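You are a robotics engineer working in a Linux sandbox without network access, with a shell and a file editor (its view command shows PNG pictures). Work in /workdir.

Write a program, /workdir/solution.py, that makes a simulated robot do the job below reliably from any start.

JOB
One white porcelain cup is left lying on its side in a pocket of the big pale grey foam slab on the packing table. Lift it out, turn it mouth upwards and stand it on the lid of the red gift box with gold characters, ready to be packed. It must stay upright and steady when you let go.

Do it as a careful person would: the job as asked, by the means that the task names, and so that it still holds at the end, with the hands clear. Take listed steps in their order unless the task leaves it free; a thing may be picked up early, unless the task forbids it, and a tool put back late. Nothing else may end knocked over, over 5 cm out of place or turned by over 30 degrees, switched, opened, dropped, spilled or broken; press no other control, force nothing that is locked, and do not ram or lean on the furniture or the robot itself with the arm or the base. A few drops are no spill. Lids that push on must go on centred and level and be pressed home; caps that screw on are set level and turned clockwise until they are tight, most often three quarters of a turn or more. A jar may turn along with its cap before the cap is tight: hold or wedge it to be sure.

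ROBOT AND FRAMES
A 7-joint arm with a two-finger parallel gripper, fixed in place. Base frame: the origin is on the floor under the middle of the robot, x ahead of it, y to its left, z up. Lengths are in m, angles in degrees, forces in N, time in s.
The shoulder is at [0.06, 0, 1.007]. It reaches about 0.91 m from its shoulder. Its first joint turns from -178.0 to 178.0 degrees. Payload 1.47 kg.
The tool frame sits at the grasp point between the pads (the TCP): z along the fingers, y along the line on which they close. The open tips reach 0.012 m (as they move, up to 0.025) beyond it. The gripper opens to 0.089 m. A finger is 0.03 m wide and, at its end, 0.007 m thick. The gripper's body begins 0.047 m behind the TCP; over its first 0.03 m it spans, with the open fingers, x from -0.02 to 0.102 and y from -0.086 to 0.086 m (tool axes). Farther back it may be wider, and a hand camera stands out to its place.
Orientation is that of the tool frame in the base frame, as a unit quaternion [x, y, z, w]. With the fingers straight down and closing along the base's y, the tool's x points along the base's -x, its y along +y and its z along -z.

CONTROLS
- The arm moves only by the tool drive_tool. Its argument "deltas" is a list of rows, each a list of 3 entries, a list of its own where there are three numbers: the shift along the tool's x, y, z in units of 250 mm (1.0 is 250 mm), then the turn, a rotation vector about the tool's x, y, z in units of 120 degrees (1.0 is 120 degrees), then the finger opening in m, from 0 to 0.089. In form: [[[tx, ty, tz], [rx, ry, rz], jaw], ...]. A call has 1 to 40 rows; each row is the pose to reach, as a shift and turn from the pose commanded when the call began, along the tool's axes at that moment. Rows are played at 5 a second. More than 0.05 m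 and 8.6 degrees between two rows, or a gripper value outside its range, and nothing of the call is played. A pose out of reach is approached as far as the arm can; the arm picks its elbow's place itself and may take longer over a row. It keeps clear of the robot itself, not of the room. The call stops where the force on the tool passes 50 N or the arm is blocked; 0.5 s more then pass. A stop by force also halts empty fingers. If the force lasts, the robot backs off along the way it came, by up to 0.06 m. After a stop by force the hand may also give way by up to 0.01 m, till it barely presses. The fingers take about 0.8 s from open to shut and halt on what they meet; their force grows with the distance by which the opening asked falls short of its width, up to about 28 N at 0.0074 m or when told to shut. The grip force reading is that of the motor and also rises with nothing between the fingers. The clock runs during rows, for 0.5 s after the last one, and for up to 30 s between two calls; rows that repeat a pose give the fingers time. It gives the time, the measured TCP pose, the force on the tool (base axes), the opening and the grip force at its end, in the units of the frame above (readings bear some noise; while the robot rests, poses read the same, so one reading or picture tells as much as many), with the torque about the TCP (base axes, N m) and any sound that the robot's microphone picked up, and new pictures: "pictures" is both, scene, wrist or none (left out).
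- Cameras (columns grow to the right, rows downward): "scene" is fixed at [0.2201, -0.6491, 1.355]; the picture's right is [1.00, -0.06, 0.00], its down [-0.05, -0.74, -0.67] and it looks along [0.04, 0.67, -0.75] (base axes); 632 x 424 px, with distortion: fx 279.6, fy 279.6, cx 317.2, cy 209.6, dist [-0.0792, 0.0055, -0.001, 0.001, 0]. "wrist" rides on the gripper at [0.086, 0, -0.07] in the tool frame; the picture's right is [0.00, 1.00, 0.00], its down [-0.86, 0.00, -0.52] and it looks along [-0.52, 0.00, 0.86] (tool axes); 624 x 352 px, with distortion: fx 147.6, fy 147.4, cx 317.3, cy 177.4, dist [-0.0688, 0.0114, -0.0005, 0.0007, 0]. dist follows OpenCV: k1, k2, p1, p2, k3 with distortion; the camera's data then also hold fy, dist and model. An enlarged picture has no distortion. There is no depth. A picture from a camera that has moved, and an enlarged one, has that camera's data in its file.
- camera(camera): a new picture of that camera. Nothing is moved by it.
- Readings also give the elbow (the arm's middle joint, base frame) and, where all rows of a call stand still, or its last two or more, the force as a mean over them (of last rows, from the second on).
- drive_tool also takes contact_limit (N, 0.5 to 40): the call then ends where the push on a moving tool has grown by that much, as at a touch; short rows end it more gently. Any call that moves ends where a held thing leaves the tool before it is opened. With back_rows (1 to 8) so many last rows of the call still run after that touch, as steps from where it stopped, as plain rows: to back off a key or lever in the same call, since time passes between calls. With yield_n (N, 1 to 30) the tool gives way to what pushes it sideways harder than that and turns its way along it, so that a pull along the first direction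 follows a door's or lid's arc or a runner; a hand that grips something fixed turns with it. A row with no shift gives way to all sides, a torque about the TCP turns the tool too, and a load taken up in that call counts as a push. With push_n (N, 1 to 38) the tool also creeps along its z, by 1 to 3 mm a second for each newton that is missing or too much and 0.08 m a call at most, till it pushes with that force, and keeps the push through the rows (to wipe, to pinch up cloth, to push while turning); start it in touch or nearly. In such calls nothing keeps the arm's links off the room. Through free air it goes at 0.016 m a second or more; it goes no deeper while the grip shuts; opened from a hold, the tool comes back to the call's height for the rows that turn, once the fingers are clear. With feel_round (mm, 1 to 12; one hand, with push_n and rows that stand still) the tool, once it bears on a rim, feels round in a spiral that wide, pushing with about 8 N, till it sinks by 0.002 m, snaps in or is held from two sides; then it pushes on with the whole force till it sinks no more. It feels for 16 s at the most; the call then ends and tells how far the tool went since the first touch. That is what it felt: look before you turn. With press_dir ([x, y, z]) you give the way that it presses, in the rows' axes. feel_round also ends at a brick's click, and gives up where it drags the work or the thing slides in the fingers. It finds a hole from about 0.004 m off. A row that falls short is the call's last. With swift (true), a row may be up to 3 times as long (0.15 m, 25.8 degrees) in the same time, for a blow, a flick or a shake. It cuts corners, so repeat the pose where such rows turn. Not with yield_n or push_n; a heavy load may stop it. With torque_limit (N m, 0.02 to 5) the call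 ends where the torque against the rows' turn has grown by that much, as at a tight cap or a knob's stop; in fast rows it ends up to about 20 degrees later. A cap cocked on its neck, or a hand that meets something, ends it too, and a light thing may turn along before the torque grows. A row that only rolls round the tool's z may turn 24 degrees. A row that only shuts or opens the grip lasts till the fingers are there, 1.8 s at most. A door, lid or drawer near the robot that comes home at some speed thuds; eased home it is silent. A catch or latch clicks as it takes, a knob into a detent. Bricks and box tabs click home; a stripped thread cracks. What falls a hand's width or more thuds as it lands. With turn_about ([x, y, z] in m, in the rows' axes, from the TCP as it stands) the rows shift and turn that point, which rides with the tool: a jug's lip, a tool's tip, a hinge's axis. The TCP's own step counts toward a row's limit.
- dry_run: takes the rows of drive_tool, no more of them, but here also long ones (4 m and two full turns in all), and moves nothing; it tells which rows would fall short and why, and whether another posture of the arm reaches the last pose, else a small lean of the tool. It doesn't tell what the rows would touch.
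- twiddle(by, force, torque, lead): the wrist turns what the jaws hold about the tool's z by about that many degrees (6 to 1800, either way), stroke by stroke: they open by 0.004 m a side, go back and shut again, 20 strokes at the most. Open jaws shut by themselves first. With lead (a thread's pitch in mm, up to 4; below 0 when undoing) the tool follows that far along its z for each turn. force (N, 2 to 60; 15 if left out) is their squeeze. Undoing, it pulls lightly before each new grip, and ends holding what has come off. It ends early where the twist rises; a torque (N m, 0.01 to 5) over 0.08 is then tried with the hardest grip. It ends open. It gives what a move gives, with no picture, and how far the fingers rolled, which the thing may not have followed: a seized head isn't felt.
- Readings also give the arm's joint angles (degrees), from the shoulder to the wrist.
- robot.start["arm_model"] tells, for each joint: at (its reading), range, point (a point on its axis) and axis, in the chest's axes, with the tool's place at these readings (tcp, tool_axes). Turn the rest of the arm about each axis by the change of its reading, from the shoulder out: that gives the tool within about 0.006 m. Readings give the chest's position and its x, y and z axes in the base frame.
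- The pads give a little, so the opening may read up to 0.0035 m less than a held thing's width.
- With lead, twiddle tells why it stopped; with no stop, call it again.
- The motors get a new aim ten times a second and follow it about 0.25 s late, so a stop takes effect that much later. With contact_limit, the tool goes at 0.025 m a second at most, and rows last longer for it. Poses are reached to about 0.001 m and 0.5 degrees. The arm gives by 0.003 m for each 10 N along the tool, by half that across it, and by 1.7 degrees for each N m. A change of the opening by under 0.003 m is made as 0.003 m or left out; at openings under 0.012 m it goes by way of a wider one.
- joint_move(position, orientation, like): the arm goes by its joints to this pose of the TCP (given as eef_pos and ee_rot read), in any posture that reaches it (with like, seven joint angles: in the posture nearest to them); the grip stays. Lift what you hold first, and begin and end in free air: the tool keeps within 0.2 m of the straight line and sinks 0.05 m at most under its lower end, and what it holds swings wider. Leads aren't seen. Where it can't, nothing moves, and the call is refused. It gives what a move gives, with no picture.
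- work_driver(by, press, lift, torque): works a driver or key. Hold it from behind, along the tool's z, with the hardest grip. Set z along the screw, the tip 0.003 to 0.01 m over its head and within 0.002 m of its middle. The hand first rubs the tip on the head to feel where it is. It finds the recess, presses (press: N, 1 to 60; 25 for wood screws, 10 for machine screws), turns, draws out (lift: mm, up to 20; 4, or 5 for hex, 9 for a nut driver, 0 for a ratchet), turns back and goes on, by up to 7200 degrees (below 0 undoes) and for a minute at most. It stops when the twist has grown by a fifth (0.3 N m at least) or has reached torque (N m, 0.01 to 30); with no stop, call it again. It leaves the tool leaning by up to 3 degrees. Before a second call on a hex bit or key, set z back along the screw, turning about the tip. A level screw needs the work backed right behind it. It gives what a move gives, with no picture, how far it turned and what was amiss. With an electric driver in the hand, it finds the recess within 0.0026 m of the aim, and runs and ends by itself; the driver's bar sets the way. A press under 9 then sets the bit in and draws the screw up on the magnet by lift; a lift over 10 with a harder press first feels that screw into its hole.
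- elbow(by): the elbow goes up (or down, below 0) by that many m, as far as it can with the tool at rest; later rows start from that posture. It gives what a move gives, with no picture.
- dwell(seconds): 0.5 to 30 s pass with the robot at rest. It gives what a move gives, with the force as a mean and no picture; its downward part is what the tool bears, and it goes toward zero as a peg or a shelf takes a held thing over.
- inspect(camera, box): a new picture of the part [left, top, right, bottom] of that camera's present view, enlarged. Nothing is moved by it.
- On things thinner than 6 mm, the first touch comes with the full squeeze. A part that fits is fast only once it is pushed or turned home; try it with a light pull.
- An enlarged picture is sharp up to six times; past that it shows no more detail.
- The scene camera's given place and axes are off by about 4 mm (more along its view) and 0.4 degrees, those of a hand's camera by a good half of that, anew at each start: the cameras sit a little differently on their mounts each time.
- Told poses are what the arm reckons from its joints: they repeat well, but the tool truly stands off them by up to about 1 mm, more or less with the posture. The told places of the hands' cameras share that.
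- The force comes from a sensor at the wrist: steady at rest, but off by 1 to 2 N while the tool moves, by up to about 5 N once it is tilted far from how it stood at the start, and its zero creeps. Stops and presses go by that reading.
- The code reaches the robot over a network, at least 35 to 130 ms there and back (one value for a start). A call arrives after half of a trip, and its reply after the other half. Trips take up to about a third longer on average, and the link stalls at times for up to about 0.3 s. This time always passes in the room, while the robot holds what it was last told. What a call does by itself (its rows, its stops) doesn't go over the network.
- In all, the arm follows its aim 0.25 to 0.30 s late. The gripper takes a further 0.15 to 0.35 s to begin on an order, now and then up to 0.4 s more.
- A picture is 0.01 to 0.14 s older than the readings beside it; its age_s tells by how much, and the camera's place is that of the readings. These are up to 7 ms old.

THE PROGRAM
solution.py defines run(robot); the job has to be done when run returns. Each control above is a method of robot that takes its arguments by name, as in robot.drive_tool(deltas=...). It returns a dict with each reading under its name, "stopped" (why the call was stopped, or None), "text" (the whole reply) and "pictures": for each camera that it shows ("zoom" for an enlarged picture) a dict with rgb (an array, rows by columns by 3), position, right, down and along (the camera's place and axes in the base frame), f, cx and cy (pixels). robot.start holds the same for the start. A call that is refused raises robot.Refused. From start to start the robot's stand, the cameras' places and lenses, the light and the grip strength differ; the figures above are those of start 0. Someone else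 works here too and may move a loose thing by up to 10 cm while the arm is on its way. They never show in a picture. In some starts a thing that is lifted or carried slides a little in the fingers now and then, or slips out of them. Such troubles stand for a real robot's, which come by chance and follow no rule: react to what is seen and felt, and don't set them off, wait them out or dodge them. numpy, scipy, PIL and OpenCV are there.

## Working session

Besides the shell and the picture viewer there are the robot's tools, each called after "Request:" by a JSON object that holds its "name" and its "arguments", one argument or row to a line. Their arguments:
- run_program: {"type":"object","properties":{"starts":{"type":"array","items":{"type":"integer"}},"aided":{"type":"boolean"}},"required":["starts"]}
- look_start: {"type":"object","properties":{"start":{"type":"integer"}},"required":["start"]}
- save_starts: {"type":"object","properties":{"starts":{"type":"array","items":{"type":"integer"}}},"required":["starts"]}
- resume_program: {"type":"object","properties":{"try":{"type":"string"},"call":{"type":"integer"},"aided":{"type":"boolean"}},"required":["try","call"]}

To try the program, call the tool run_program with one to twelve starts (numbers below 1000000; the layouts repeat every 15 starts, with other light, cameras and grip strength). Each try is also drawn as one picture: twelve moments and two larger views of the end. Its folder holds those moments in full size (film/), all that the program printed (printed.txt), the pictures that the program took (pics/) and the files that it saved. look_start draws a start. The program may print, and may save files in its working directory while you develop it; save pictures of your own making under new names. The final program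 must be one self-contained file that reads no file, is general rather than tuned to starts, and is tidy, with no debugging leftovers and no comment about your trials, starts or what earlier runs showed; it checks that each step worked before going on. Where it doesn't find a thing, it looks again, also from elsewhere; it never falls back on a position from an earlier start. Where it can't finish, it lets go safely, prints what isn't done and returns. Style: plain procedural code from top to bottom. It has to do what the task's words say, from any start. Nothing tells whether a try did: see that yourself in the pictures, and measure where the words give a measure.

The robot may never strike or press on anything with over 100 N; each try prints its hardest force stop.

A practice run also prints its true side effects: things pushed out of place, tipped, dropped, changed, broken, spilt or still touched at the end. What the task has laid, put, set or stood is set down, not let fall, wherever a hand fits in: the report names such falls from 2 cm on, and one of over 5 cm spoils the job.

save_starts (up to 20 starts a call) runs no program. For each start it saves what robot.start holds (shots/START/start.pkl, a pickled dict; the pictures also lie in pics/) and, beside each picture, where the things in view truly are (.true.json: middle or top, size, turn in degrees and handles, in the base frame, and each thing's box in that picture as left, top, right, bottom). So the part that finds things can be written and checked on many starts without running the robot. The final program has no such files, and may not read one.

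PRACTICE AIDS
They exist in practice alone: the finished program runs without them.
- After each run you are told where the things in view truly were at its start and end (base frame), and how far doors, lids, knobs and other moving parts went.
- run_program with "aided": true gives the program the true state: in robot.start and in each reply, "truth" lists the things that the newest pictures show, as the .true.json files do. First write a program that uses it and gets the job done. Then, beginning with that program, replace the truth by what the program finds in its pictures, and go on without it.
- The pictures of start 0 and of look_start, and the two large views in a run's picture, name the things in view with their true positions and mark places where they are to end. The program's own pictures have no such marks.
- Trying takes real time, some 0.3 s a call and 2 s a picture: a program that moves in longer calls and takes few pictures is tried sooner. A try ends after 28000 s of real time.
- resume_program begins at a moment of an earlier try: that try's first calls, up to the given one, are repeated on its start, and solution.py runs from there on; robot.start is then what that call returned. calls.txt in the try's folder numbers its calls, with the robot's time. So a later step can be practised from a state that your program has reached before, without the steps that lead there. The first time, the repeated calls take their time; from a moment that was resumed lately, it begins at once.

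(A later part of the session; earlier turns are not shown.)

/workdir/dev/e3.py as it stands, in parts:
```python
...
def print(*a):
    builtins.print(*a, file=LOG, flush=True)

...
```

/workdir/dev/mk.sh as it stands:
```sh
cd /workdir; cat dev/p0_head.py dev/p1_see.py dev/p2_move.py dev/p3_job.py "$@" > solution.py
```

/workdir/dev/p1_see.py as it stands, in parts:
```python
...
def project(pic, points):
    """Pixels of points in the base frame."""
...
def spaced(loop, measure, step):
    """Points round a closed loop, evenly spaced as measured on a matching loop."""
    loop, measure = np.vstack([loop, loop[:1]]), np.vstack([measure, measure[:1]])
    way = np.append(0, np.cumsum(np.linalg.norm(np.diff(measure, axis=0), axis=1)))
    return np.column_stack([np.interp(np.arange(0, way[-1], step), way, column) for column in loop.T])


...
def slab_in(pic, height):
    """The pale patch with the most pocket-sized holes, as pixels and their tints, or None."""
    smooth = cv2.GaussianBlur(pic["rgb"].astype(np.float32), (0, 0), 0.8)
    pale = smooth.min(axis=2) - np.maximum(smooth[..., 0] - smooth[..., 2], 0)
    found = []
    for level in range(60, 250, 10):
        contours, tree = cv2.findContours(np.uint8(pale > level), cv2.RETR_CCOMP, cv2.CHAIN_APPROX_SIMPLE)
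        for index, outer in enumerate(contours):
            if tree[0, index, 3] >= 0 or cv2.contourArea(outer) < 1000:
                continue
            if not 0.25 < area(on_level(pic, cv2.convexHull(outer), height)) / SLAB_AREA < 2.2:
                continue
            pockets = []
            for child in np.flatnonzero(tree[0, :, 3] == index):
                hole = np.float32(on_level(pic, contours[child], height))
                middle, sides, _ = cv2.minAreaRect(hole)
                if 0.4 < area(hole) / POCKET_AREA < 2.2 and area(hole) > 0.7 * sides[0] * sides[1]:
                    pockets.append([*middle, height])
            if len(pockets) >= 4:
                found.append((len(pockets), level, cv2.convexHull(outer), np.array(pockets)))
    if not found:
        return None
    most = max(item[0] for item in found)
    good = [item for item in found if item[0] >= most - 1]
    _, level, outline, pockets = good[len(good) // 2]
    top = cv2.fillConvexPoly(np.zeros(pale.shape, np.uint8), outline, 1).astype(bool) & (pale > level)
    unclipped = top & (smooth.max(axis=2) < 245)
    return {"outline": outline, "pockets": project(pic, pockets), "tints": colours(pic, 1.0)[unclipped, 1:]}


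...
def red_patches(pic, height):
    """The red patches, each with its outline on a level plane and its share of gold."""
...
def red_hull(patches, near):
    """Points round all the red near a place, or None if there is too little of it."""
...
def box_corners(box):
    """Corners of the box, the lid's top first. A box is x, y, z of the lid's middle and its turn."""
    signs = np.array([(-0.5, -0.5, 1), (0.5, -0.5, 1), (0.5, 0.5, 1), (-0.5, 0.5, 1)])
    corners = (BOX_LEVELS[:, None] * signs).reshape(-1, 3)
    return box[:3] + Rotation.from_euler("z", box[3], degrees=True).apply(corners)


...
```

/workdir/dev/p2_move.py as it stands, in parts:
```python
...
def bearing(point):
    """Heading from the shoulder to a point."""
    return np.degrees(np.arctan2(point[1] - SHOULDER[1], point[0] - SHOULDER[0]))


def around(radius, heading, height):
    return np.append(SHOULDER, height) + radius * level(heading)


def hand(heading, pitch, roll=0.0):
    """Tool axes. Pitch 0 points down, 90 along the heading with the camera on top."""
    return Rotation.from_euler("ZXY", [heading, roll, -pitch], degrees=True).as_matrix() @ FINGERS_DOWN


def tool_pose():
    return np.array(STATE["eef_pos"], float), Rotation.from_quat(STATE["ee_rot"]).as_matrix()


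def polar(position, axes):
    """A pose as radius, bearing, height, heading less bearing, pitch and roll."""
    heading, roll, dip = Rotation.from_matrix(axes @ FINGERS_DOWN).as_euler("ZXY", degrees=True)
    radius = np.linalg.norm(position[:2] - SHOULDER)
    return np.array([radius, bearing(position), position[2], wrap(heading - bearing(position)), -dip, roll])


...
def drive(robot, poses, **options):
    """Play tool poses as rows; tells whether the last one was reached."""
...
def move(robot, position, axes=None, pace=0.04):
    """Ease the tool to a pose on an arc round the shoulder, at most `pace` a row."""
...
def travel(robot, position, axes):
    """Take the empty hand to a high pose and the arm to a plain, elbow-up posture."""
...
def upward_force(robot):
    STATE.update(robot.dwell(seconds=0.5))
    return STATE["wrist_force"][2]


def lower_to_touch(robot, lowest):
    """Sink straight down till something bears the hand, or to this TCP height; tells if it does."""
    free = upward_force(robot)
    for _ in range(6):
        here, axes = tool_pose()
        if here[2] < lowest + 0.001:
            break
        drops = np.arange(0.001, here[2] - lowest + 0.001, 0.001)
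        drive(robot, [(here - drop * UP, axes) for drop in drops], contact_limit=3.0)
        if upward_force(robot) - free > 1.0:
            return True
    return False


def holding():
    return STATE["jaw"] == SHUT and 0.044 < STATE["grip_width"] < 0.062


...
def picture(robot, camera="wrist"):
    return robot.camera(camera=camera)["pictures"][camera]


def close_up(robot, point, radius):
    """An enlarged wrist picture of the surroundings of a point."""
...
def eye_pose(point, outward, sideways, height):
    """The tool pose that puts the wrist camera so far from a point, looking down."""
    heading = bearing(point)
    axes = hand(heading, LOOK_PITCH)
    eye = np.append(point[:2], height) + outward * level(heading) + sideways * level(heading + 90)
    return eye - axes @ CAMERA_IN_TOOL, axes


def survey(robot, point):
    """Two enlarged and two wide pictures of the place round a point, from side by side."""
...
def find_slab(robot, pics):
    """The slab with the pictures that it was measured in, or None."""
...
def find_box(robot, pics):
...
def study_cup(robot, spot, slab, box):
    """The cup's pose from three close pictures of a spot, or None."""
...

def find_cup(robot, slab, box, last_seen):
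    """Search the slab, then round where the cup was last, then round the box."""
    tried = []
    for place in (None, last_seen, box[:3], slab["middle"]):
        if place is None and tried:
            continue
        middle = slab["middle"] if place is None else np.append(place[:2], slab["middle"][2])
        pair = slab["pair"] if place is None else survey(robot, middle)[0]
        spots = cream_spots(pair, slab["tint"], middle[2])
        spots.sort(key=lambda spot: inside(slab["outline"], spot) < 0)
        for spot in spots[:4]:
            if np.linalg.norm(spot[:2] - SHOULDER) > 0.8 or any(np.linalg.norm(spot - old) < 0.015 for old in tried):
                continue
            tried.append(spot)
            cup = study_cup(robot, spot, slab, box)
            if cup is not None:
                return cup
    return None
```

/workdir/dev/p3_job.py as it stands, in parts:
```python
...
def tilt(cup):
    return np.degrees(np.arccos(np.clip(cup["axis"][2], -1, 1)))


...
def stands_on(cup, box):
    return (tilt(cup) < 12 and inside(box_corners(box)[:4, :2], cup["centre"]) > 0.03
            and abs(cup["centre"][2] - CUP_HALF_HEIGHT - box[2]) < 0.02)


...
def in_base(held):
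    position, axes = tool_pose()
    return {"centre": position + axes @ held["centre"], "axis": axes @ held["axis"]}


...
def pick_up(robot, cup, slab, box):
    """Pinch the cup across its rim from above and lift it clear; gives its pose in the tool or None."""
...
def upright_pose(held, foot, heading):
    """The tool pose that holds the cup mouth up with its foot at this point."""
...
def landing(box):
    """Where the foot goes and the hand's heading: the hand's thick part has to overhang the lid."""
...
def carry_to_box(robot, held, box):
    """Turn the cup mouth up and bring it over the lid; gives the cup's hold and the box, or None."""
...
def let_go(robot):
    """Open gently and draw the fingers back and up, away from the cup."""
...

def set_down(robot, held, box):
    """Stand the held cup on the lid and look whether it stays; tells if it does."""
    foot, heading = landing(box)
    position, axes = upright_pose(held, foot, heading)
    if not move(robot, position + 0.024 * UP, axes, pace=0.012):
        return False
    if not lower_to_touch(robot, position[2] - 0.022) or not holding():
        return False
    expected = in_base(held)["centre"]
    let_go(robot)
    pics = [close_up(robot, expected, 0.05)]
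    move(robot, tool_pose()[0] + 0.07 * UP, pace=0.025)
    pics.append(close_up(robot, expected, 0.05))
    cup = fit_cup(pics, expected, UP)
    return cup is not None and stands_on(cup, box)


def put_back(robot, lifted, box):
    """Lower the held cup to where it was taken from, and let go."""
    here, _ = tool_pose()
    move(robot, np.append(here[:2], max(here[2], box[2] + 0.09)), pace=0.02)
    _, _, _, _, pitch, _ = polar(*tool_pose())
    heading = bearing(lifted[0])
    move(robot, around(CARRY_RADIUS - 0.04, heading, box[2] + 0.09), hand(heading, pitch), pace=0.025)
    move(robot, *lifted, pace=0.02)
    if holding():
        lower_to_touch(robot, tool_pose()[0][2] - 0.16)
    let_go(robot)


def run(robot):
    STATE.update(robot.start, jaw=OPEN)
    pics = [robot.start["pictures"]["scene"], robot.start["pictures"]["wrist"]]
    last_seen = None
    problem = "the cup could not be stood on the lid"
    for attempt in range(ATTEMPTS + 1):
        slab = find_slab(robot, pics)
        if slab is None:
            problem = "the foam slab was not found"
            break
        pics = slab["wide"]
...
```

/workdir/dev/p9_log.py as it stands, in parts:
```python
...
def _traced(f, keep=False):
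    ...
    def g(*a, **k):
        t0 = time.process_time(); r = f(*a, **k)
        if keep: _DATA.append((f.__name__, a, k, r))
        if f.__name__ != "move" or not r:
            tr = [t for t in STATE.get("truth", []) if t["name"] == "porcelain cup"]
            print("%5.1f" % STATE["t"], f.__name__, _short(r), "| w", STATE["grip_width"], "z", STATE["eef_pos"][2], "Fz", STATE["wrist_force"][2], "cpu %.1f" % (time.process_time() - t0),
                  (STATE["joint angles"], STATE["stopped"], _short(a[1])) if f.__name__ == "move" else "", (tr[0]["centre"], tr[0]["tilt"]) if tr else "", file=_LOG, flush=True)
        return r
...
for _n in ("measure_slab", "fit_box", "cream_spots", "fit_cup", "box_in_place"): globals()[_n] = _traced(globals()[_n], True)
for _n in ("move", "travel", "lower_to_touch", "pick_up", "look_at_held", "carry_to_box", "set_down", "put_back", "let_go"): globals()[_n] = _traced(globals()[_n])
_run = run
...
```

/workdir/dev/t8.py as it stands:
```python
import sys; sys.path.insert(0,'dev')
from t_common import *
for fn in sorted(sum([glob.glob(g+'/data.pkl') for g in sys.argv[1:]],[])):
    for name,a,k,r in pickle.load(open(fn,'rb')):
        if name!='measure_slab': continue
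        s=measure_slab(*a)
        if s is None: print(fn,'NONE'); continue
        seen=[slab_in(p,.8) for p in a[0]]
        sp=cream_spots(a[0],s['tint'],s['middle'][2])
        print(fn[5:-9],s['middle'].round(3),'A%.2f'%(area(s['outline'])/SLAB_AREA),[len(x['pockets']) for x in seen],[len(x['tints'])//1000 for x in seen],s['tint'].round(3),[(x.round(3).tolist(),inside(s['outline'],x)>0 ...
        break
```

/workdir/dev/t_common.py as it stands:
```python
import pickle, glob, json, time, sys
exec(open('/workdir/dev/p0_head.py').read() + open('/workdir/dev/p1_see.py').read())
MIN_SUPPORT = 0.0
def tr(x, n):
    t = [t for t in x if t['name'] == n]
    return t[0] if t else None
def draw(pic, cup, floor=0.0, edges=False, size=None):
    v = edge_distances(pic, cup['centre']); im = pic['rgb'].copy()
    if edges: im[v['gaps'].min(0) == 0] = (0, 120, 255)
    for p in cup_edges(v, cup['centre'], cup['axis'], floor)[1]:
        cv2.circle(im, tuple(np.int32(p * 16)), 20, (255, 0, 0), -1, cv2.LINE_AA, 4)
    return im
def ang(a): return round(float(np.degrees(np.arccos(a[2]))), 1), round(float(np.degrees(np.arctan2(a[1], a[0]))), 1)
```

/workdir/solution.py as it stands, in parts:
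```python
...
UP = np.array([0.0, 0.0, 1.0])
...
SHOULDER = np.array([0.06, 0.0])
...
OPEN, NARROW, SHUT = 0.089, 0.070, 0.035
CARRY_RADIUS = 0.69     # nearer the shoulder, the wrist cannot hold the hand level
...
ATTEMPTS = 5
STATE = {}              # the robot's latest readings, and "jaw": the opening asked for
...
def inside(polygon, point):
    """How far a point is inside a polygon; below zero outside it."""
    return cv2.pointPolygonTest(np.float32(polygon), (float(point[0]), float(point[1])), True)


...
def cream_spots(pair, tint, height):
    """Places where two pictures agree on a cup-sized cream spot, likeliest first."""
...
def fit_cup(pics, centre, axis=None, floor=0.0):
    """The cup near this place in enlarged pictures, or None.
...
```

View /workdir/dev/v.png

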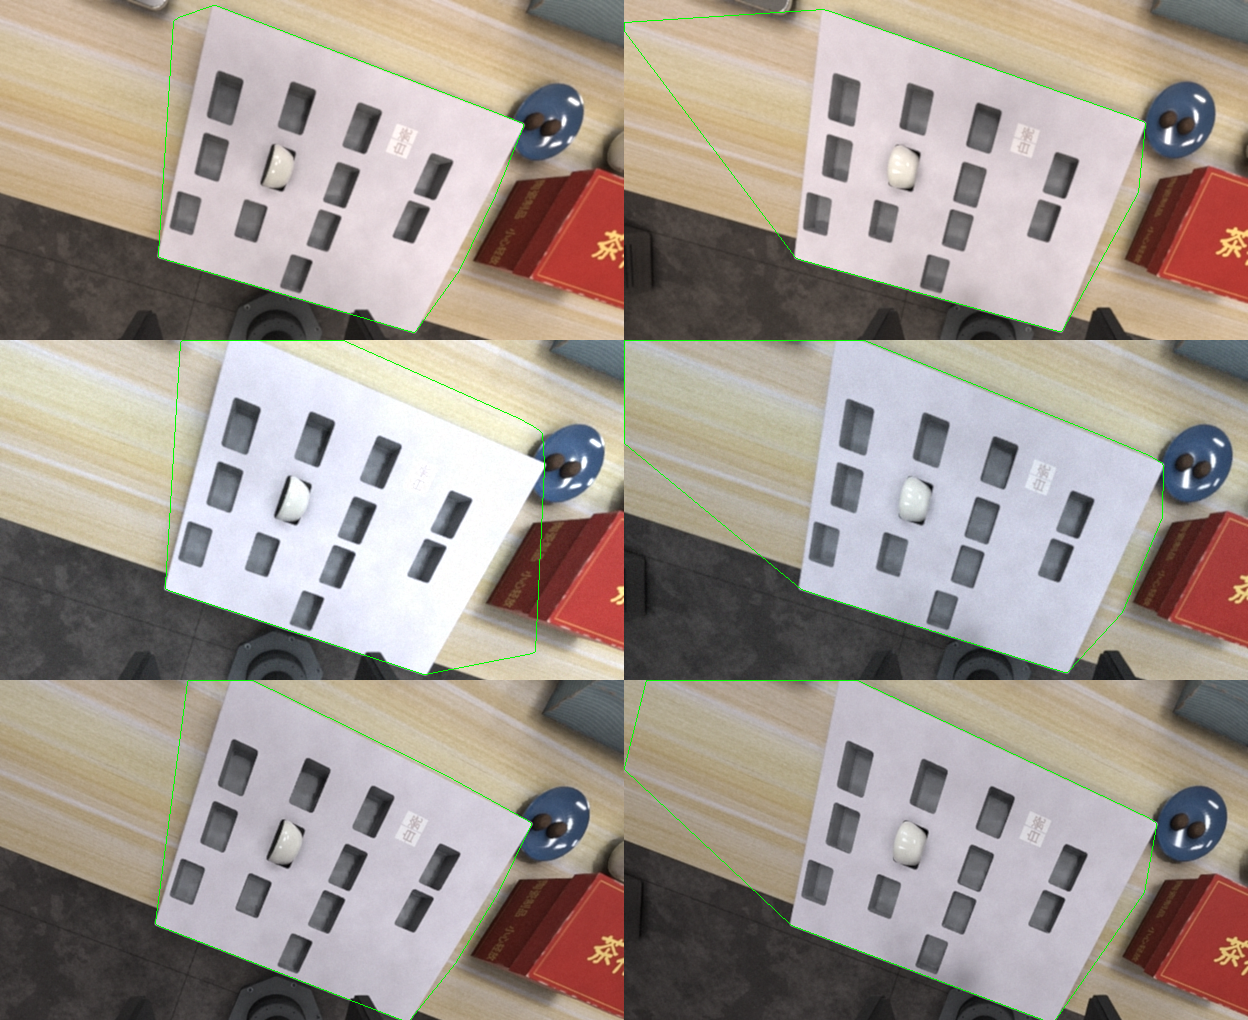

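```bash
cd /workdir; python3 - <<'EOF'
s=open('dev/p1_see.py').read()
s=s.replace('''                found.append((len(pockets), level, cv2.convexHull(outer), np.array(pockets)))
''','''                hull = cv2.convexHull(outer)
                merit = len(pockets) + 20 * cv2.contourArea(outer) / cv2.contourArea(hull)
                found.append((merit, level, hull, np.array(pockets)))
''')
s=s.replace('''    most = max(item[0] for item in found)
    good = [item for item in found if item[0] >= most - 1]
    _, level, outline, pockets = good[len(good) // 2]
''','''    _, level, outline, pockets = max(found, key=lambda item: item[0])
''')
s=s.replace("The pale patch with the most pocket-sized holes,","The convex pale patch with the most pocket-sized holes,")
open('dev/p1_see.py','w').write(s)
EOF
python3 dev/t8.py 'runs/00[67]_*'; python3 dev/t3.py | head -15
```

```text
006_start16 [ 0.62  -0.272  0.805] A0.98 [12, 10] [60, 58] [ 0.025 -0.051] [([0.688, -0.22, 0.807], True), ([0.91, -0.204, 0.781], False)]
006_start18 [ 0.656 -0.312  0.809] A0.99 [11, 10] [63, 61] [ 0.025 -0.065] [([0.725, -0.258, 0.81], True)]
007_start20 [ 0.584 -0.306  0.809] A0.98 [11, 11] [62, 63] [0.046 0.001] [([0.651, -0.254, 0.81], True), ([0.871, -0.234, 0.789], False)]
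007_start21 [ 0.662 -0.305  0.81 ] A0.99 [12, 11] [63, 64] [0.07  0.014] [([0.724, -0.259, 0.811], True)]
007_start22 [ 0.62  -0.275  0.811] A0.98 [12, 10] [61, 61] [ 0.038 -0.009] [([0.689, -0.222, 0.809], True), ([0.917, -0.207, 0.78], False), ([0.812, -0.242, 0.903], True)]
007_start23 [ 0.586 -0.306  0.805] A0.98 [11, 11] [61, 61] [ 0.022 -0.023] [([0.655, -0.254, 0.803], True), ([0.88, -0.235, 0.774], False)]
007_start24 [ 0.585 -0.308  0.803] A0.98 [12, 11] [61, 62] [0.054 0.023] [([0.653, -0.256, 0.801], True), ([0.878, -0.237, 0.775], False)]
007_start25 [ 0.587 -0.31   0.805] A0.97 [12, 11] [60, 57] [ 0.023 -0.026] [([0.881, -0.241, 0.779], False), ([0.656, -0.257, 0.807], True)]
007_start26 [ 0.587 -0.303  0.802] A1.00 [12, 11] [59, 61] [ 0.078 -0.018] [([0.651, -0.256, 0.806], True), ([0.877, -0.237, 0.774], False), ([0.827, -0.233, 0.859], True)]
007_start27 [ 0.59  -0.307  0.807] A1.01 [11, 11] [8, 58] [-0.012 -0.074] [([0.655, -0.258, 0.807], True), ([0.876, -0.241, 0.785], False)]
007_start28 [ 0.586 -0.307  0.802] A0.97 [11, 11] [58, 59] [ 0.057 -0.019] [([0.82, -0.238, 0.872], True), ([0.856, -0.242, 0.803], False), ([0.652, -0.253, 0.802], True)]
007_start29 [ 0.586 -0.305  0.804] A0.99 [11, 11] [60, 61] [ 0.065 -0.027] [([0.882, -0.239, 0.774], False), ([0.834, -0.235, 0.853], False), ([0.654, -0.255, 0.804], True)]
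007_start30 [ 0.659 -0.31   0.806] A0.98 [12, 11] [59, 57] [0.092 0.009] [([0.728, -0.257, 0.807], True), ([0.944, -0.242, 0.785], False)]
007_start31 [ 0.619 -0.269  0.799] A0.99 [11, 11] [59, 60] [0.068 0.004] [([0.686, -0.218, 0.8], True), ([0.911, -0.201, 0.77], False), ([0.492, -0.625, 0.758], False)]
0 | 10 [2 2] 0.0s | 10 [3 2] 0.0s
1 | 10 [3 1] 0.1s | 6 [-3 -4] 0.0s
2 | 11 [4 4] 0.1s | 10 [4 1] 0.0s
3 | 10 [2 1] 0.1s | 10 [4 1] 0.0s
4 | 10 [2 1] 0.1s | 10 [3 1] 0.0s
5 | 7 [-3  3] 0.1s | 7 [ 3 -3] 0.0s
6 | 11 [3 3] 0.1s | 5 [-5 -3] 0.0s
7 | 10 [3 2] 0.1s | 7 [ 4 -3] 0.0s
8 | 10 [2 1] 0.1s | 12 [3 3] 0.0s
9 | 10 [3 1] 0.1s | 7 [-1 -2] 0.0s
10 | 10 [3 2] 0.1s | 9 [2 2] 0.1s
11 | 10 [4 2] 0.1s | 8 [-1  0] 0.0s
12 | 11 [3 3] 0.1s | 10 [3 1] 0.0s
13 | 10 [3 2] 0.1s | 10 [3 1] 0.0s
14 | 11 [3 4] 0.1s | 9 [ 3 -1] 0.0s
```

```bash
cd /workdir; python3 - <<'EOF'
s=open('dev/p2_move.py').read()
old=s[s.index('def lower_to_touch'):s.index('def holding')]
new='''def lower_to_touch(robot, bottom):
    """Sink straight down till something bears the hand, or to this TCP height; tells if it does."""
    free = upward_force(robot)
    for _ in range(6):
        here, axes = tool_pose()
        if here[2] < bottom + 0.001:
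            break
        drops = np.arange(0.001, here[2] - bottom + 0.001, 0.001)
        drive(robot, [(here - drop * UP, axes) for drop in drops], contact_limit=3.0)
        # The hand gives way after a touch, so a hard surface may show only as a second stop at the same height.
        stuck = STATE["stopped"] and here[2] - tool_pose()[0][2] < 0.001
        if stuck or upward_force(robot) - free > 1.2:
            return True
    return False


'''
s=s.replace(old,new)
old=s[s.index('def find_cup'):]
new='''def likely_spots(robot, slab, places):
    """Cream spots on the slab, then those round the given places and the slab's four quarters."""
    top = slab["middle"][2]
    for spot in cream_spots(slab["pair"], slab["tint"], top):
        if inside(slab["outline"], spot) > 0 and abs(spot[2] - top) < 0.04:
            yield spot
    quarters = (cv2.boxPoints(cv2.minAreaRect(slab["outline"])) + slab["middle"][:2]) / 2
    for place in [*places, *quarters]:
        spots = cream_spots(survey(robot, np.append(place[:2], top))[0], slab["tint"], top)
        yield from sorted(spots, key=lambda spot: np.linalg.norm(spot[:2] - place[:2]))[:3]


def find_cup(robot, slab, box, places):
    tried = []
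    for spot in likely_spots(robot, slab, places):
        if np.linalg.norm(spot[:2] - SHOULDER) > 0.8 or any(np.linalg.norm(spot - old) < 0.01 for old in tried):
            continue
        tried.append(spot)
        cup = study_cup(robot, spot, slab, box)
        if cup is not None:
            return cup
    return None
'''
s=s.replace(old,new)
open('dev/p2_move.py','w').write(s)

s=open('dev/p3_job.py').read()
old=s[s.index('def set_down'):]
new='''def set_down(robot, held, box):
    """Lower the held cup onto the lid and let go; gives where it should stand, or None."""
    position, axes = upright_pose(held, *landing(box))
    if not move(robot, position + 0.024 * UP, axes, pace=0.012):
        return None
    if not lower_to_touch(robot, position[2] - 0.022) or not holding():
        return None
    place = in_base(held)["centre"]
    let_go(robot)
    return place


def stays_standing(robot, place, box):
    """Raise the hand, and tell from two close pictures whether the cup stands on the lid."""
    pics = [close_up(robot, place, 0.05)]
    move(robot, tool_pose()[0] + 0.07 * UP, pace=0.025)
    pics.append(close_up(robot, place, 0.05))
    cup = fit_cup(pics, place, UP)
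    return cup is not None and stands_on(cup, box)


def put_back(robot, lifted, box):
    """Lower the held cup to where it was taken from, and let go."""
    here, _ = tool_pose()
    move(robot, np.append(here[:2], max(here[2], box[2] + 0.09)), pace=0.02)
    heading, pitch = bearing(lifted[0]), polar(*tool_pose())[4]
    move(robot, around(CARRY_RADIUS - 0.04, heading, box[2] + 0.09), hand(heading, pitch), pace=0.025)
    move(robot, *lifted, pace=0.02)
    if holding():
        lower_to_touch(robot, tool_pose()[0][2] - 0.16)
    let_go(robot)


def pack_cup(robot):
    """Do the job, starting afresh after each mishap; gives what is amiss, or None."""
    pics = [robot.start["pictures"]["scene"], robot.start["pictures"]["wrist"]]
    last_seen, place = [], None
    for attempt in range(ATTEMPTS + 1):
        slab = find_slab(robot, pics)
        if slab is None:
            return "the foam slab was not found"
        pics = slab["wide"]
        box = find_box(robot, pics + [picture(robot, "scene")])
        if box is None:
            return "the red gift box was not found"
        cup = find_cup(robot, slab, box, last_seen + [box[:3]])
        if cup is None:
            return "the cup was not found"
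        if place is not None and stands_on(cup, box):
            travel(robot, *eye_pose(box[:3], -0.04, 0.0, box[2] + 0.3))
            return None
        if tilt(cup) > 115:
            return "the cup lies mouth down, and one grip cannot turn it up"
        if attempt == ATTEMPTS:
            break

        held = pick_up(robot, cup, slab, box)
        lifted = tool_pose()
        over = None if held is None else carry_to_box(robot, held, box)
        place = None if over is None else set_down(robot, *over)
        if place is not None and stays_standing(robot, place, over[1]):
            return None
        last_seen = [tool_pose()[0]]
        STATE.update(robot.dwell(seconds=0.5))
        if holding():
            put_back(robot, lifted, box)
        elif STATE["jaw"] != OPEN:
            let_go(robot)
    return "the cup could not be stood on the lid"


def run(robot):
    STATE.update(robot.start, jaw=OPEN)
    problem = pack_cup(robot)
    print("Done: the cup stands mouth up on the lid." if problem is None else f"Not done: {problem}.")
'''
s=s.replace(old,new)
open('dev/p3_job.py','w').write(s)
s=open('dev/p9_log.py').read()
s=s.replace('"set_down", ','"set_down", "stays_standing", ')
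s=s.replace('if f.__name__ == "move" else ""','if f.__name__ == "move" else ""')
open('dev/p9_log.py','w').write(s)
EOF
sh dev/mk.sh dev/p9_log.py; python3 -c "import ast;ast.parse(open('solution.py').read())"; python3 -m pyflakes solution.py 2>/dev/null | head
```

```text
(no output)
```

Request:
{"name": "run_program", "arguments": {
  "starts": [23,27,32,33,34,35,36,37,38,39,40,41]
}}

```text
start 23: the program ran to its end; ended at 75 s after 41 calls; force stops 0; side effects: none; picture: runs/009_start23/film.png
truly, at the start (base frame, m): porcelain cup middle [0.65, -0.259, 0.803], turned 115.0 degrees; small gift box lid middle [0.34, -0.622, 0.837], turned -135.0 degrees; foam insert middle [0.585, -0.309, 0.778], turned -45.0 degrees
truly, at the end (base frame, m): porcelain cup middle [0.334, -0.627, 0.867], turned -29.0 degrees; small gift box lid middle [0.34, -0.622, 0.837], turned -135.0 degrees; small gift box middle [0.34, -0.622, 0.798], turned -135.0 degrees; tasting bowl middle [0.424, -0.764, 0.773], turned -135.0 degrees; pressed tea button middle [0.513, -0.661, 0.761], turned -135.0 degrees; tea dish middle [0.523, -0.65, 0.759], turned -135.0 degrees; pressed tea button middle [0.534, -0.64, 0.761], turned -135.0 degrees; dial middle [0.0, -0.849, 0.798], turned to 0.0 degrees (shut 0.0, open 355.0); tea cup middle [0.495, -0.919, 0.767], turned -135.0 degrees
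truly, parts that move: tea scale tare button slides from 0 (shut) to 2 (open) mm: -0 at the start, -0 to -0 on the way, -0 at the end; turntable key slides from 0 (shut) to 2 (open) mm: -0 at the start, -0 to -0 on the way, -0 at the end; dial turns from 0 (shut) to 355 (open) degrees: 0 at the start, 0 to 0 on the way, 0 at the end
Done: the cup stands mouth up on the lid.

start 27: the program ran to its end; ended at 76 s after 40 calls; force stops 0; side effects: none; picture: runs/009_start27/film.png
truly, at the start (base frame, m): porcelain cup middle [0.65, -0.259, 0.803], turned 115.0 degrees; small gift box lid middle [0.339, -0.622, 0.837], turned -135.0 degrees; foam insert middle [0.585, -0.309, 0.778], turned -45.0 degrees
truly, at the end (base frame, m): porcelain cup middle [0.333, -0.623, 0.867], turned -29.0 degrees; small gift box lid middle [0.339, -0.622, 0.837], turned -135.0 degrees; tasting bowl middle [0.424, -0.764, 0.773], turned -135.0 degrees; pressed tea button middle [0.513, -0.661, 0.761], turned -135.0 degrees; tea dish middle [0.523, -0.651, 0.759], turned -135.0 degrees; pressed tea button middle [0.534, -0.64, 0.761], turned -135.0 degrees; dial middle [0.0, -0.849, 0.798], turned to 0.0 degrees (shut 0.0, open 355.0); tea cup middle [0.495, -0.919, 0.767], turned -135.0 degrees
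truly, parts that move: tea scale tare button slides from 0 (shut) to 2 (open) mm: -0 at the start, -0 to -0 on the way, -0 at the end; turntable key slides from 0 (shut) to 2 (open) mm: -0 at the start, -0 to -0 on the way, -0 at the end; dial turns from 0 (shut) to 355 (open) degrees: 0 at the start, 0 to 0 on the way, 0 at the end
Done: the cup stands mouth up on the lid.

start 32: the program ran to its end; ended at 75 s after 40 calls; force stops 0; side effects: none; picture: runs/009_start32/film.png
truly, at the start (base frame, m): porcelain cup middle [0.65, -0.259, 0.803], turned 115.0 degrees; small gift box lid middle [0.34, -0.622, 0.837], turned -135.0 degrees; foam insert middle [0.585, -0.309, 0.778], turned -45.0 degrees
truly, at the end (base frame, m): porcelain cup middle [0.333, -0.636, 0.867], turned -29.0 degrees; small gift box lid middle [0.34, -0.622, 0.837], turned -135.0 degrees; small gift box middle [0.34, -0.622, 0.798], turned -135.0 degrees; tasting bowl middle [0.424, -0.764, 0.773], turned -135.0 degrees; pressed tea button middle [0.513, -0.661, 0.761], turned -135.0 degrees; tea dish middle [0.523, -0.65, 0.759], turned -135.0 degrees; pressed tea button middle [0.534, -0.64, 0.761], turned -135.0 degrees; dial middle [0.0, -0.849, 0.798], turned to 0.0 degrees (shut 0.0, open 355.0); tea cup middle [0.495, -0.919, 0.767], turned -135.0 degrees
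truly, parts that move: tea scale tare button slides from 0 (shut) to 2 (open) mm: -0 at the start, -0 to -0 on the way, -0 at the end; turntable key slides from 0 (shut) to 2 (open) mm: -0 at the start, -0 to -0 on the way, -0 at the end; dial turns from 0 (shut) to 355 (open) degrees: 0 at the start, 0 to 0 on the way, 0 at the end
Done: the cup stands mouth up on the lid.

start 33: the program ran to its end; ended at 79 s after 42 calls; force stops 0; side effects: none; picture: runs/009_start33/film.png
truly, at the start (base frame, m): porcelain cup middle [0.721, -0.259, 0.803], turned 115.0 degrees; small gift box lid middle [0.41, -0.622, 0.837], turned -135.0 degrees; foam insert middle [0.655, -0.309, 0.778], turned -45.0 degrees
truly, at the end (base frame, m): porcelain cup middle [0.411, -0.616, 0.867], turned -28.0 degrees; small gift box lid middle [0.41, -0.622, 0.837], turned -135.0 degrees; small gift box middle [0.41, -0.622, 0.798], turned -135.0 degrees; tasting bowl middle [0.495, -0.764, 0.773], turned -135.0 degrees; pressed tea button middle [0.583, -0.661, 0.761], turned -135.0 degrees; tea dish middle [0.594, -0.651, 0.759], turned -135.0 degrees; pressed tea button middle [0.605, -0.64, 0.761], turned -135.0 degrees; foam insert middle [0.654, -0.308, 0.778], turned -45.0 degrees
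truly, parts that move: tea scale tare button slides from 0 (shut) to 2 (open) mm: -0 at the start, -0 to -0 on the way, -0 at the end; dial turns from 0 (shut) to 355 (open) degrees: 0 at the start, 0 to 0 on the way, 0 at the end
Done: the cup stands mouth up on the lid.

start 34: the program ran to its end; ended at 78 s after 43 calls; force stops 0; side effects: none; picture: runs/009_start34/film.png
truly, at the start (base frame, m): porcelain cup middle [0.685, -0.224, 0.803], turned 115.0 degrees; small gift box lid middle [0.375, -0.587, 0.837], turned -135.0 degrees; small gift box middle [0.375, -0.587, 0.798], turned -135.0 degrees; foam insert middle [0.62, -0.273, 0.778], turned -45.0 degrees
truly, at the end (base frame, m): porcelain cup middle [0.369, -0.585, 0.867], turned -28.0 degrees; small gift box lid middle [0.375, -0.587, 0.837], turned -135.0 degrees; small gift box middle [0.375, -0.587, 0.798], turned -135.0 degrees; tasting bowl middle [0.46, -0.728, 0.773], turned -135.0 degrees; pressed tea button middle [0.548, -0.626, 0.761], turned -135.0 degrees; tea dish middle [0.559, -0.615, 0.759], turned -135.0 degrees; pressed tea button middle [0.569, -0.605, 0.761], turned -135.0 degrees; dial middle [0.035, -0.813, 0.798], turned to 0.0 degrees (shut 0.0, open 355.0)
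truly, parts that move: tea scale tare button slides from 0 (shut) to 2 (open) mm: -0 at the start, -0 to -0 on the way, -0 at the end; dial turns from 0 (shut) to 355 (open) degrees: 0 at the start, 0 to 0 on the way, 0 at the end; turntable key slides from 0 (shut) to 2 (open) mm: -0 at the start, -0 to -0 on the way, -0 at the end
Done: the cup stands mouth up on the lid.

start 35: the program ran to its end; ended at 82 s after 43 calls; force stops 0; side effects: none; picture: runs/009_start35/film.png
truly, at the start (base frame, m): porcelain cup middle [0.65, -0.259, 0.803], turned 115.0 degrees; small gift box lid middle [0.34, -0.622, 0.837], turned -135.0 degrees
truly, at the end (base frame, m): porcelain cup middle [0.337, -0.616, 0.867], turned -28.0 degrees; small gift box lid middle [0.34, -0.622, 0.837], turned -135.0 degrees; small gift box middle [0.34, -0.622, 0.798], turned -135.0 degrees; tasting bowl middle [0.424, -0.764, 0.773], turned -135.0 degrees; pressed tea button middle [0.513, -0.661, 0.761], turned -135.0 degrees; tea dish middle [0.523, -0.65, 0.759], turned -135.0 degrees; pressed tea button middle [0.534, -0.64, 0.761], turned -135.0 degrees; foam insert middle [0.585, -0.309, 0.778], turned -45.0 degrees; dial middle [0.0, -0.849, 0.798], turned to 0.0 degrees (shut 0.0, open 355.0)
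truly, parts that move: tea scale tare button slides from 0 (shut) to 2 (open) mm: -0 at the start, -0 to -0 on the way, -0 at the end; dial turns from 0 (shut) to 355 (open) degrees: 0 at the start, 0 to 0 on the way, 0 at the end
Done: the cup stands mouth up on the lid.

start 36: the program ran to its end; ended at 71 s after 39 calls; force stops 0; side effects: none; picture: runs/009_start36/film.png
truly, at the start (base frame, m): porcelain cup middle [0.721, -0.259, 0.803], turned 115.0 degrees; small gift box lid middle [0.41, -0.622, 0.837], turned -135.0 degrees
truly, at the end (base frame, m): porcelain cup middle [0.407, -0.625, 0.867], turned -28.0 degrees; small gift box lid middle [0.41, -0.622, 0.837], turned -135.0 degrees; tasting bowl middle [0.495, -0.764, 0.773], turned -135.0 degrees; pressed tea button middle [0.583, -0.661, 0.761], turned -135.0 degrees; tea dish middle [0.594, -0.65, 0.759], turned -135.0 degrees; pressed tea button middle [0.605, -0.64, 0.761], turned -135.0 degrees; dial middle [0.071, -0.849, 0.798], turned to 0.0 degrees (shut 0.0, open 355.0); tea cup middle [0.566, -0.919, 0.767], turned -135.0 degrees
truly, parts that move: tea scale tare button slides from 0 (shut) to 2 (open) mm: -0 at the start, -0 to -0 on the way, -0 at the end; dial turns from 0 (shut) to 355 (open) degrees: 0 at the start, 0 to 0 on the way, 0 at the end; turntable key slides from 0 (shut) to 2 (open) mm: -0 at the start, -0 to -0 on the way, -0 at the end
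Done: the cup stands mouth up on the lid.

start 37: the program ran to its end; ended at 74 s after 39 calls; force stops 0; side effects: none; picture: runs/009_start37/film.png
truly, at the start (base frame, m): porcelain cup middle [0.685, -0.224, 0.803], turned 115.0 degrees; small gift box lid middle [0.375, -0.587, 0.837], turned -135.0 degrees
truly, at the end (base frame, m): porcelain cup middle [0.371, -0.596, 0.867], turned -31.0 degrees; small gift box lid middle [0.375, -0.587, 0.837], turned -135.0 degrees; tasting bowl middle [0.46, -0.728, 0.773], turned -135.0 degrees; pressed tea button middle [0.548, -0.626, 0.761], turned -135.0 degrees; tea dish middle [0.559, -0.615, 0.759], turned -135.0 degrees; pressed tea button middle [0.569, -0.605, 0.761], turned -135.0 degrees; dial middle [0.035, -0.813, 0.798], turned to 0.0 degrees (shut 0.0, open 355.0); tea cup middle [0.53, -0.884, 0.767], turned -135.0 degrees
truly, parts that move: tea scale tare button slides from 0 (shut) to 2 (open) mm: -0 at the start, -0 to -0 on the way, -0 at the end; dial turns from 0 (shut) to 355 (open) degrees: 0 at the start, 0 to 0 on the way, 0 at the end; turntable key slides from 0 (shut) to 2 (open) mm: -0 at the start, -0 to -0 on the way, -0 at the end
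Done: the cup stands mouth up on the lid.

start 38: the program ran to its end; ended at 75 s after 40 calls; force stops 0; side effects: none; picture: runs/009_start38/film.png
truly, at the start (base frame, m): porcelain cup middle [0.65, -0.259, 0.803], turned 115.0 degrees; small gift box lid middle [0.34, -0.622, 0.837], turned -135.0 degrees; foam insert middle [0.585, -0.309, 0.778], turned -45.0 degrees
truly, at the end (base frame, m): porcelain cup middle [0.338, -0.623, 0.867], turned -31.0 degrees; small gift box lid middle [0.34, -0.622, 0.837], turned -135.0 degrees; small gift box middle [0.34, -0.622, 0.798], turned -135.0 degrees; tasting bowl middle [0.424, -0.764, 0.773], turned -135.0 degrees; pressed tea button middle [0.513, -0.661, 0.761], turned -135.0 degrees; tea dish middle [0.523, -0.65, 0.759], turned -135.0 degrees; pressed tea button middle [0.534, -0.64, 0.761], turned -135.0 degrees; dial middle [0.0, -0.849, 0.798], turned to 0.0 degrees (shut 0.0, open 355.0); foam insert middle [0.584, -0.309, 0.778], turned -45.0 degrees; tea cup middle [0.495, -0.919, 0.767], turned -135.0 degrees
truly, parts that move: tea scale tare button slides from 0 (shut) to 2 (open) mm: -0 at the start, -0 to -0 on the way, -0 at the end; turntable key slides from 0 (shut) to 2 (open) mm: -0 at the start, -0 to -0 on the way, -0 at the end; dial turns from 0 (shut) to 355 (open) degrees: 0 at the start, 0 to 0 on the way, 0 at the end
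Done: the cup stands mouth up on the lid.

start 39: the program ran to its end; ended at 75 s after 40 calls; force stops 0; side effects: none; picture: runs/009_start39/film.png
truly, at the start (base frame, m): porcelain cup middle [0.65, -0.259, 0.803], turned 115.0 degrees; small gift box lid middle [0.34, -0.622, 0.837], turned -135.0 degrees
truly, at the end (base frame, m): porcelain cup middle [0.337, -0.62, 0.867], turned -30.0 degrees; small gift box lid middle [0.34, -0.622, 0.837], turned -135.0 degrees; tasting bowl middle [0.424, -0.764, 0.773], turned -135.0 degrees; pressed tea button middle [0.513, -0.661, 0.761], turned -135.0 degrees; tea dish middle [0.523, -0.65, 0.759], turned -135.0 degrees; pressed tea button middle [0.534, -0.64, 0.761], turned -135.0 degrees; dial middle [0.0, -0.849, 0.798], turned to 0.0 degrees (shut 0.0, open 355.0)
truly, parts that move: tea scale tare button slides from 0 (shut) to 2 (open) mm: -0 at the start, -0 to -0 on the way, -0 at the end; dial turns from 0 (shut) to 355 (open) degrees: 0 at the start, 0 to 0 on the way, 0 at the end
Done: the cup stands mouth up on the lid.

start 40: the program ran to its end; ended at 77 s after 40 calls; force stops 0; side effects: none; picture: runs/009_start40/film.png
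truly, at the start (base frame, m): porcelain cup middle [0.65, -0.259, 0.803], turned 115.0 degrees; small gift box lid middle [0.339, -0.622, 0.837], turned -135.0 degrees; small gift box middle [0.339, -0.622, 0.798], turned -135.0 degrees
truly, at the end (base frame, m): porcelain cup middle [0.336, -0.622, 0.867], turned -29.0 degrees; small gift box lid middle [0.339, -0.622, 0.837], turned -135.0 degrees; tasting bowl middle [0.424, -0.764, 0.773], turned -135.0 degrees; pressed tea button middle [0.513, -0.661, 0.761], turned -135.0 degrees; tea dish middle [0.523, -0.651, 0.759], turned -135.0 degrees; pressed tea button middle [0.534, -0.64, 0.761], turned -135.0 degrees; dial middle [0.0, -0.849, 0.798], turned to 0.0 degrees (shut 0.0, open 355.0)
truly, parts that move: tea scale tare button slides from 0 (shut) to 2 (open) mm: -0 at the start, -0 to -0 on the way, -0 at the end; dial turns from 0 (shut) to 355 (open) degrees: 0 at the start, 0 to 0 on the way, 0 at the end
Done: the cup stands mouth up on the lid.

start 41: the program ran to its end; ended at 74 s after 40 calls; force stops 0; side effects: none; picture: runs/009_start41/film.png
truly, at the start (base frame, m): porcelain cup middle [0.65, -0.259, 0.803], turned 115.0 degrees; small gift box lid middle [0.34, -0.622, 0.837], turned -135.0 degrees; foam insert middle [0.585, -0.309, 0.778], turned -45.0 degrees
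truly, at the end (base frame, m): porcelain cup middle [0.337, -0.626, 0.867], turned -31.0 degrees; small gift box lid middle [0.34, -0.622, 0.837], turned -135.0 degrees; small gift box middle [0.34, -0.622, 0.798], turned -135.0 degrees; tasting bowl middle [0.424, -0.764, 0.773], turned -135.0 degrees; pressed tea button middle [0.513, -0.661, 0.761], turned -135.0 degrees; tea dish middle [0.523, -0.65, 0.759], turned -135.0 degrees; pressed tea button middle [0.534, -0.64, 0.761], turned -135.0 degrees; dial middle [0.0, -0.849, 0.798], turned to 0.0 degrees (shut 0.0, open 355.0); tea cup middle [0.495, -0.919, 0.767], turned -135.0 degrees
truly, parts that move: tea scale tare button slides from 0 (shut) to 2 (open) mm: -0 at the start, -0 to -0 on the way, -0 at the end; dial turns from 0 (shut) to 355 (open) degrees: 0 at the start, 0 to 0 on the way, 0 at the end
Done: the cup stands mouth up on the lid.
```

View /workdir/runs/009_start33/film.png

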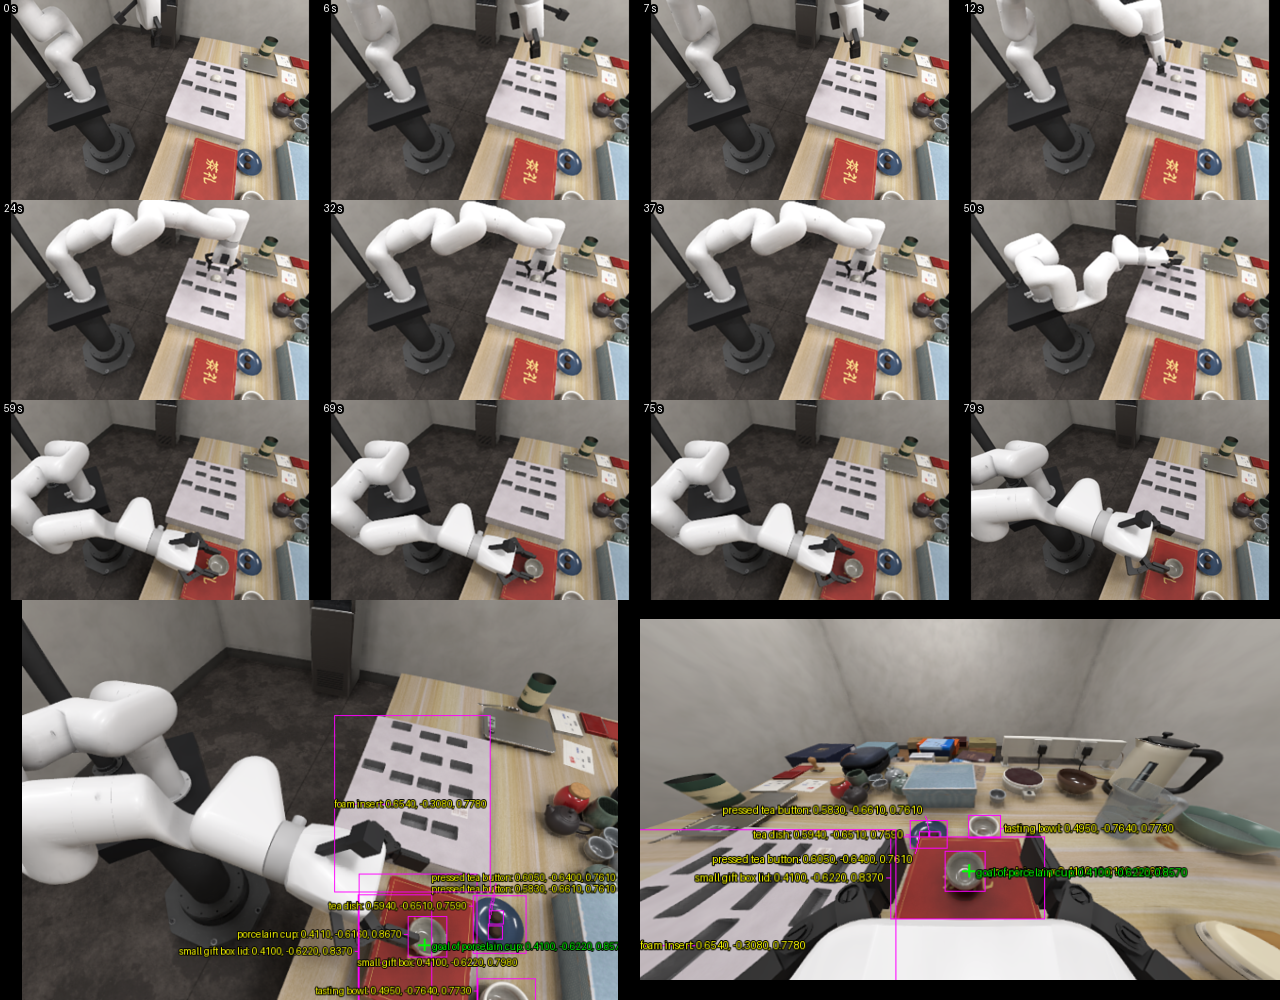

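```bash
cd /workdir; cat > dev/s1.sh <<'EOF'
for d in "$@"; do echo -n "${d##*/} "; python3 - "$d" <<'PY'
import sys,re
L=open(sys.argv[1]+'/log.txt').read().splitlines()
h=[re.sub(r'\s+',' ',re.search(r'\{(.*?)\}',l).group(1)).replace('centre:','').replace('axis:','') for l in L if ' look_at_held ' in l]
sup=[re.search(r'support:([\d.]+)',l).group(1)[:4] if 'support' in l else 'NONE' for l in L if ' fit_cup ' in l]
z=[re.search(r' z ([\d.]+)',l).group(1) for l in L if ' lower_to_touch ' in l]
w=[re.search(r'\| w ([\d.]+)',l).group(1) for l in L if ' look_at_held ' in l]
bad=[l.split()[1] for l in L if re.search(r'^\s*[\d.]+ \w+ (False|None)',l) and 'let_go' not in l]
print(h,w,' '.join(sup),z,bad)
PY
done
EOF
sh dev/s1.sh runs/009_*
```

```text
009_start23 ['[-0.017 -0.002 0.025] [ 0.994 0.003 -0.105]', '[-0.017 -0.002 0.027] [ 0.99 0.014 -0.137]'] ['0.0541', '0.0541'] 0.85 0.90 0.86 0.74 0.88 ['0.8221', '0.8826'] []
009_start27 ['[-0.014 0. 0.023] [ 0.996 0.003 -0.084]', '[-0.008 0.001 0.022] [ 0.976 0.042 -0.212]'] ['0.0539', '0.0539'] 0.90 0.94 0.83 0.81 0.87 ['0.8225', '0.8788'] []
009_start32 ['[-0.014 -0. 0.023] [ 0.997 0. -0.073]', '[-0.012 -0.001 0.022] [ 0.997 0.045 -0.068]'] ['0.0541', '0.0541'] 0.88 0.95 0.85 0.78 0.86 ['0.822', '0.8805'] []
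009_start33 ['[-0.015 -0.001 0.023] [ 0.995 -0.007 -0.099]', '[-0.015 -0. 0.025] [ 0.991 -0.001 -0.131]'] ['0.0541', '0.0541'] 0.87 0.95 0.88 0.77 0.88 ['0.8233', '0.8822'] []
009_start34 ['[-0.015 -0. 0.025] [ 0.996 0.002 -0.085]', '[-0.015 -0.001 0.028] [ 0.994 0.005 -0.109]'] ['0.0539', '0.0539'] 0.92 0.91 0.85 0.76 0.86 ['0.8228', '0.8843'] ['box_in_place']
009_start35 ['[-0.014 0.001 0.02 ] [ 0.996 0.005 -0.084]', '[-0.01 0. 0.018] [ 0.994 0.041 -0.102]'] ['0.054', '0.054'] 0.90 0.96 0.90 0.78 0.89 ['0.8232', '0.878'] ['box_in_place']
009_start36 ['[-0.014 0.001 0.027] [ 0.998 0.007 -0.07 ]', '[-0.006 0.001 0.025] [ 0.988 0.051 -0.146]'] ['0.0541', '0.0541'] 0.88 0.95 0.82 0.71 0.85 ['0.8229', '0.876'] []
009_start37 ['[-0.016 -0. 0.029] [ 0.995 -0.003 -0.098]', '[-0.016 0. 0.029] [ 0.994 0.012 -0.108]'] ['0.054', '0.054'] 0.88 0.95 0.84 0.64 0.81 ['0.8226', '0.8802'] []
009_start38 ['[-0.015 0.001 0.025] [ 0.997 0.002 -0.083]', '[-0.015 0.001 0.026] [ 0.996 0.015 -0.093]'] ['0.054', '0.054'] 0.88 0.93 0.85 0.67 0.90 ['0.8234', '0.8811'] []
009_start39 ['[-0.014 -0.001 0.024] [ 0.995 -0.002 -0.098]', '[-0.014 -0. 0.025] [ 0.993 0.009 -0.114]'] ['0.054', '0.054'] 0.93 0.92 0.88 0.78 0.87 ['0.8221', '0.8847'] []
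009_start40 ['[-0.015 -0.002 0.02 ] [ 0.997 -0.012 -0.076]', '[-0.016 -0.001 0.021] [ 0.995 0. -0.104]'] ['0.054', '0.054'] 0.87 0.95 0.88 0.77 0.91 ['0.8222', '0.8856'] []
009_start41 ['[-0.014 -0.001 0.024] [ 0.997 -0.004 -0.081]', '[-0.014 -0.001 0.025] [ 0.995 0.011 -0.098]'] ['0.0541', '0.0541'] 0.89 0.95 0.87 0.75 0.88 ['0.8216', '0.8862'] []
```

```bash
cd /workdir; grep -hE "fit_box|box_in" runs/009_start34/log.txt runs/009_start35/log.txt runs/009_start32/log.txt | cut -c1-70; cat > dev/t9.py <<'EOF'
import sys; sys.path.insert(0,'dev')
from t_common import *
ims=[]
for r in ('009_start34','009_start35','009_start32'):
    d=[x for x in pickle.load(open(f'runs/{r}/data.pkl','rb')) if x[0] in('fit_box','box_in_place')]
    row=[]
    for n,a,k,res in d[1:3]:
        p=a[0][0] if n=='fit_box' else a[0]; b=res if n=='fit_box' else a[1]
        im=p['rgb'].copy()
        c=box_corners(b)[:4]; loop=spaced(c,c,.005)
        for q in project(p,loop): cv2.circle(im,tuple(np.int32(q)),1,(0,255,0),-1)
        h=red_hull(red_patches(p,b[2]),b[:2])
        for q in project(p,np.c_[h,np.full(len(h),b[2])]): cv2.circle(im,tuple(np.int32(q)),1,(0,120,255),-1)
        row.append(im)
    ims.append(np.hstack(row))
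cv2.imwrite('dev/v.png',np.vstack(ims)[...,::-1])
EOF
python3 dev/t9.py
```

```text
  5.6 fit_box [ 0.375 -0.587  0.846 43.998] | w 0.0887 z 1.0774 Fz 0.1
 49.2 fit_box [  0.338  -0.589   0.846 137.385] | w 0.0539 z 0.9337 Fz
 52.9 box_in_place False | w 0.0539 z 0.9204 Fz -0.2 cpu 0.0  
 56.4 fit_box [ 0.373 -0.587  0.846 46.829] | w 0.0539 z 0.9332 Fz -0.
 59.4 box_in_place True | w 0.0539 z 0.9187 Fz -0.7 cpu 0.0  
  5.5 fit_box [ 0.335 -0.627  0.849 44.535] | w 0.0887 z 1.0775 Fz 0.2
 52.1 fit_box [  0.299  -0.616   0.849 137.15 ] | w 0.054 z 0.9368 Fz 
 56.0 box_in_place False | w 0.054 z 0.9228 Fz -0.1 cpu 0.0  
 59.7 fit_box [ 0.334 -0.614  0.849 47.076] | w 0.054 z 0.9357 Fz 0.2 
 62.6 box_in_place True | w 0.054 z 0.9216 Fz 0.2 cpu 0.0  
  6.1 fit_box [ 0.336 -0.631  0.84  45.413] | w 0.089 z 1.0795 Fz 0.1 
 54.5 fit_box [ 0.334 -0.635  0.84  45.268] | w 0.0541 z 0.9272 Fz -0.
 57.9 box_in_place True | w 0.0541 z 0.912 Fz -0.1 cpu 0.0  
```

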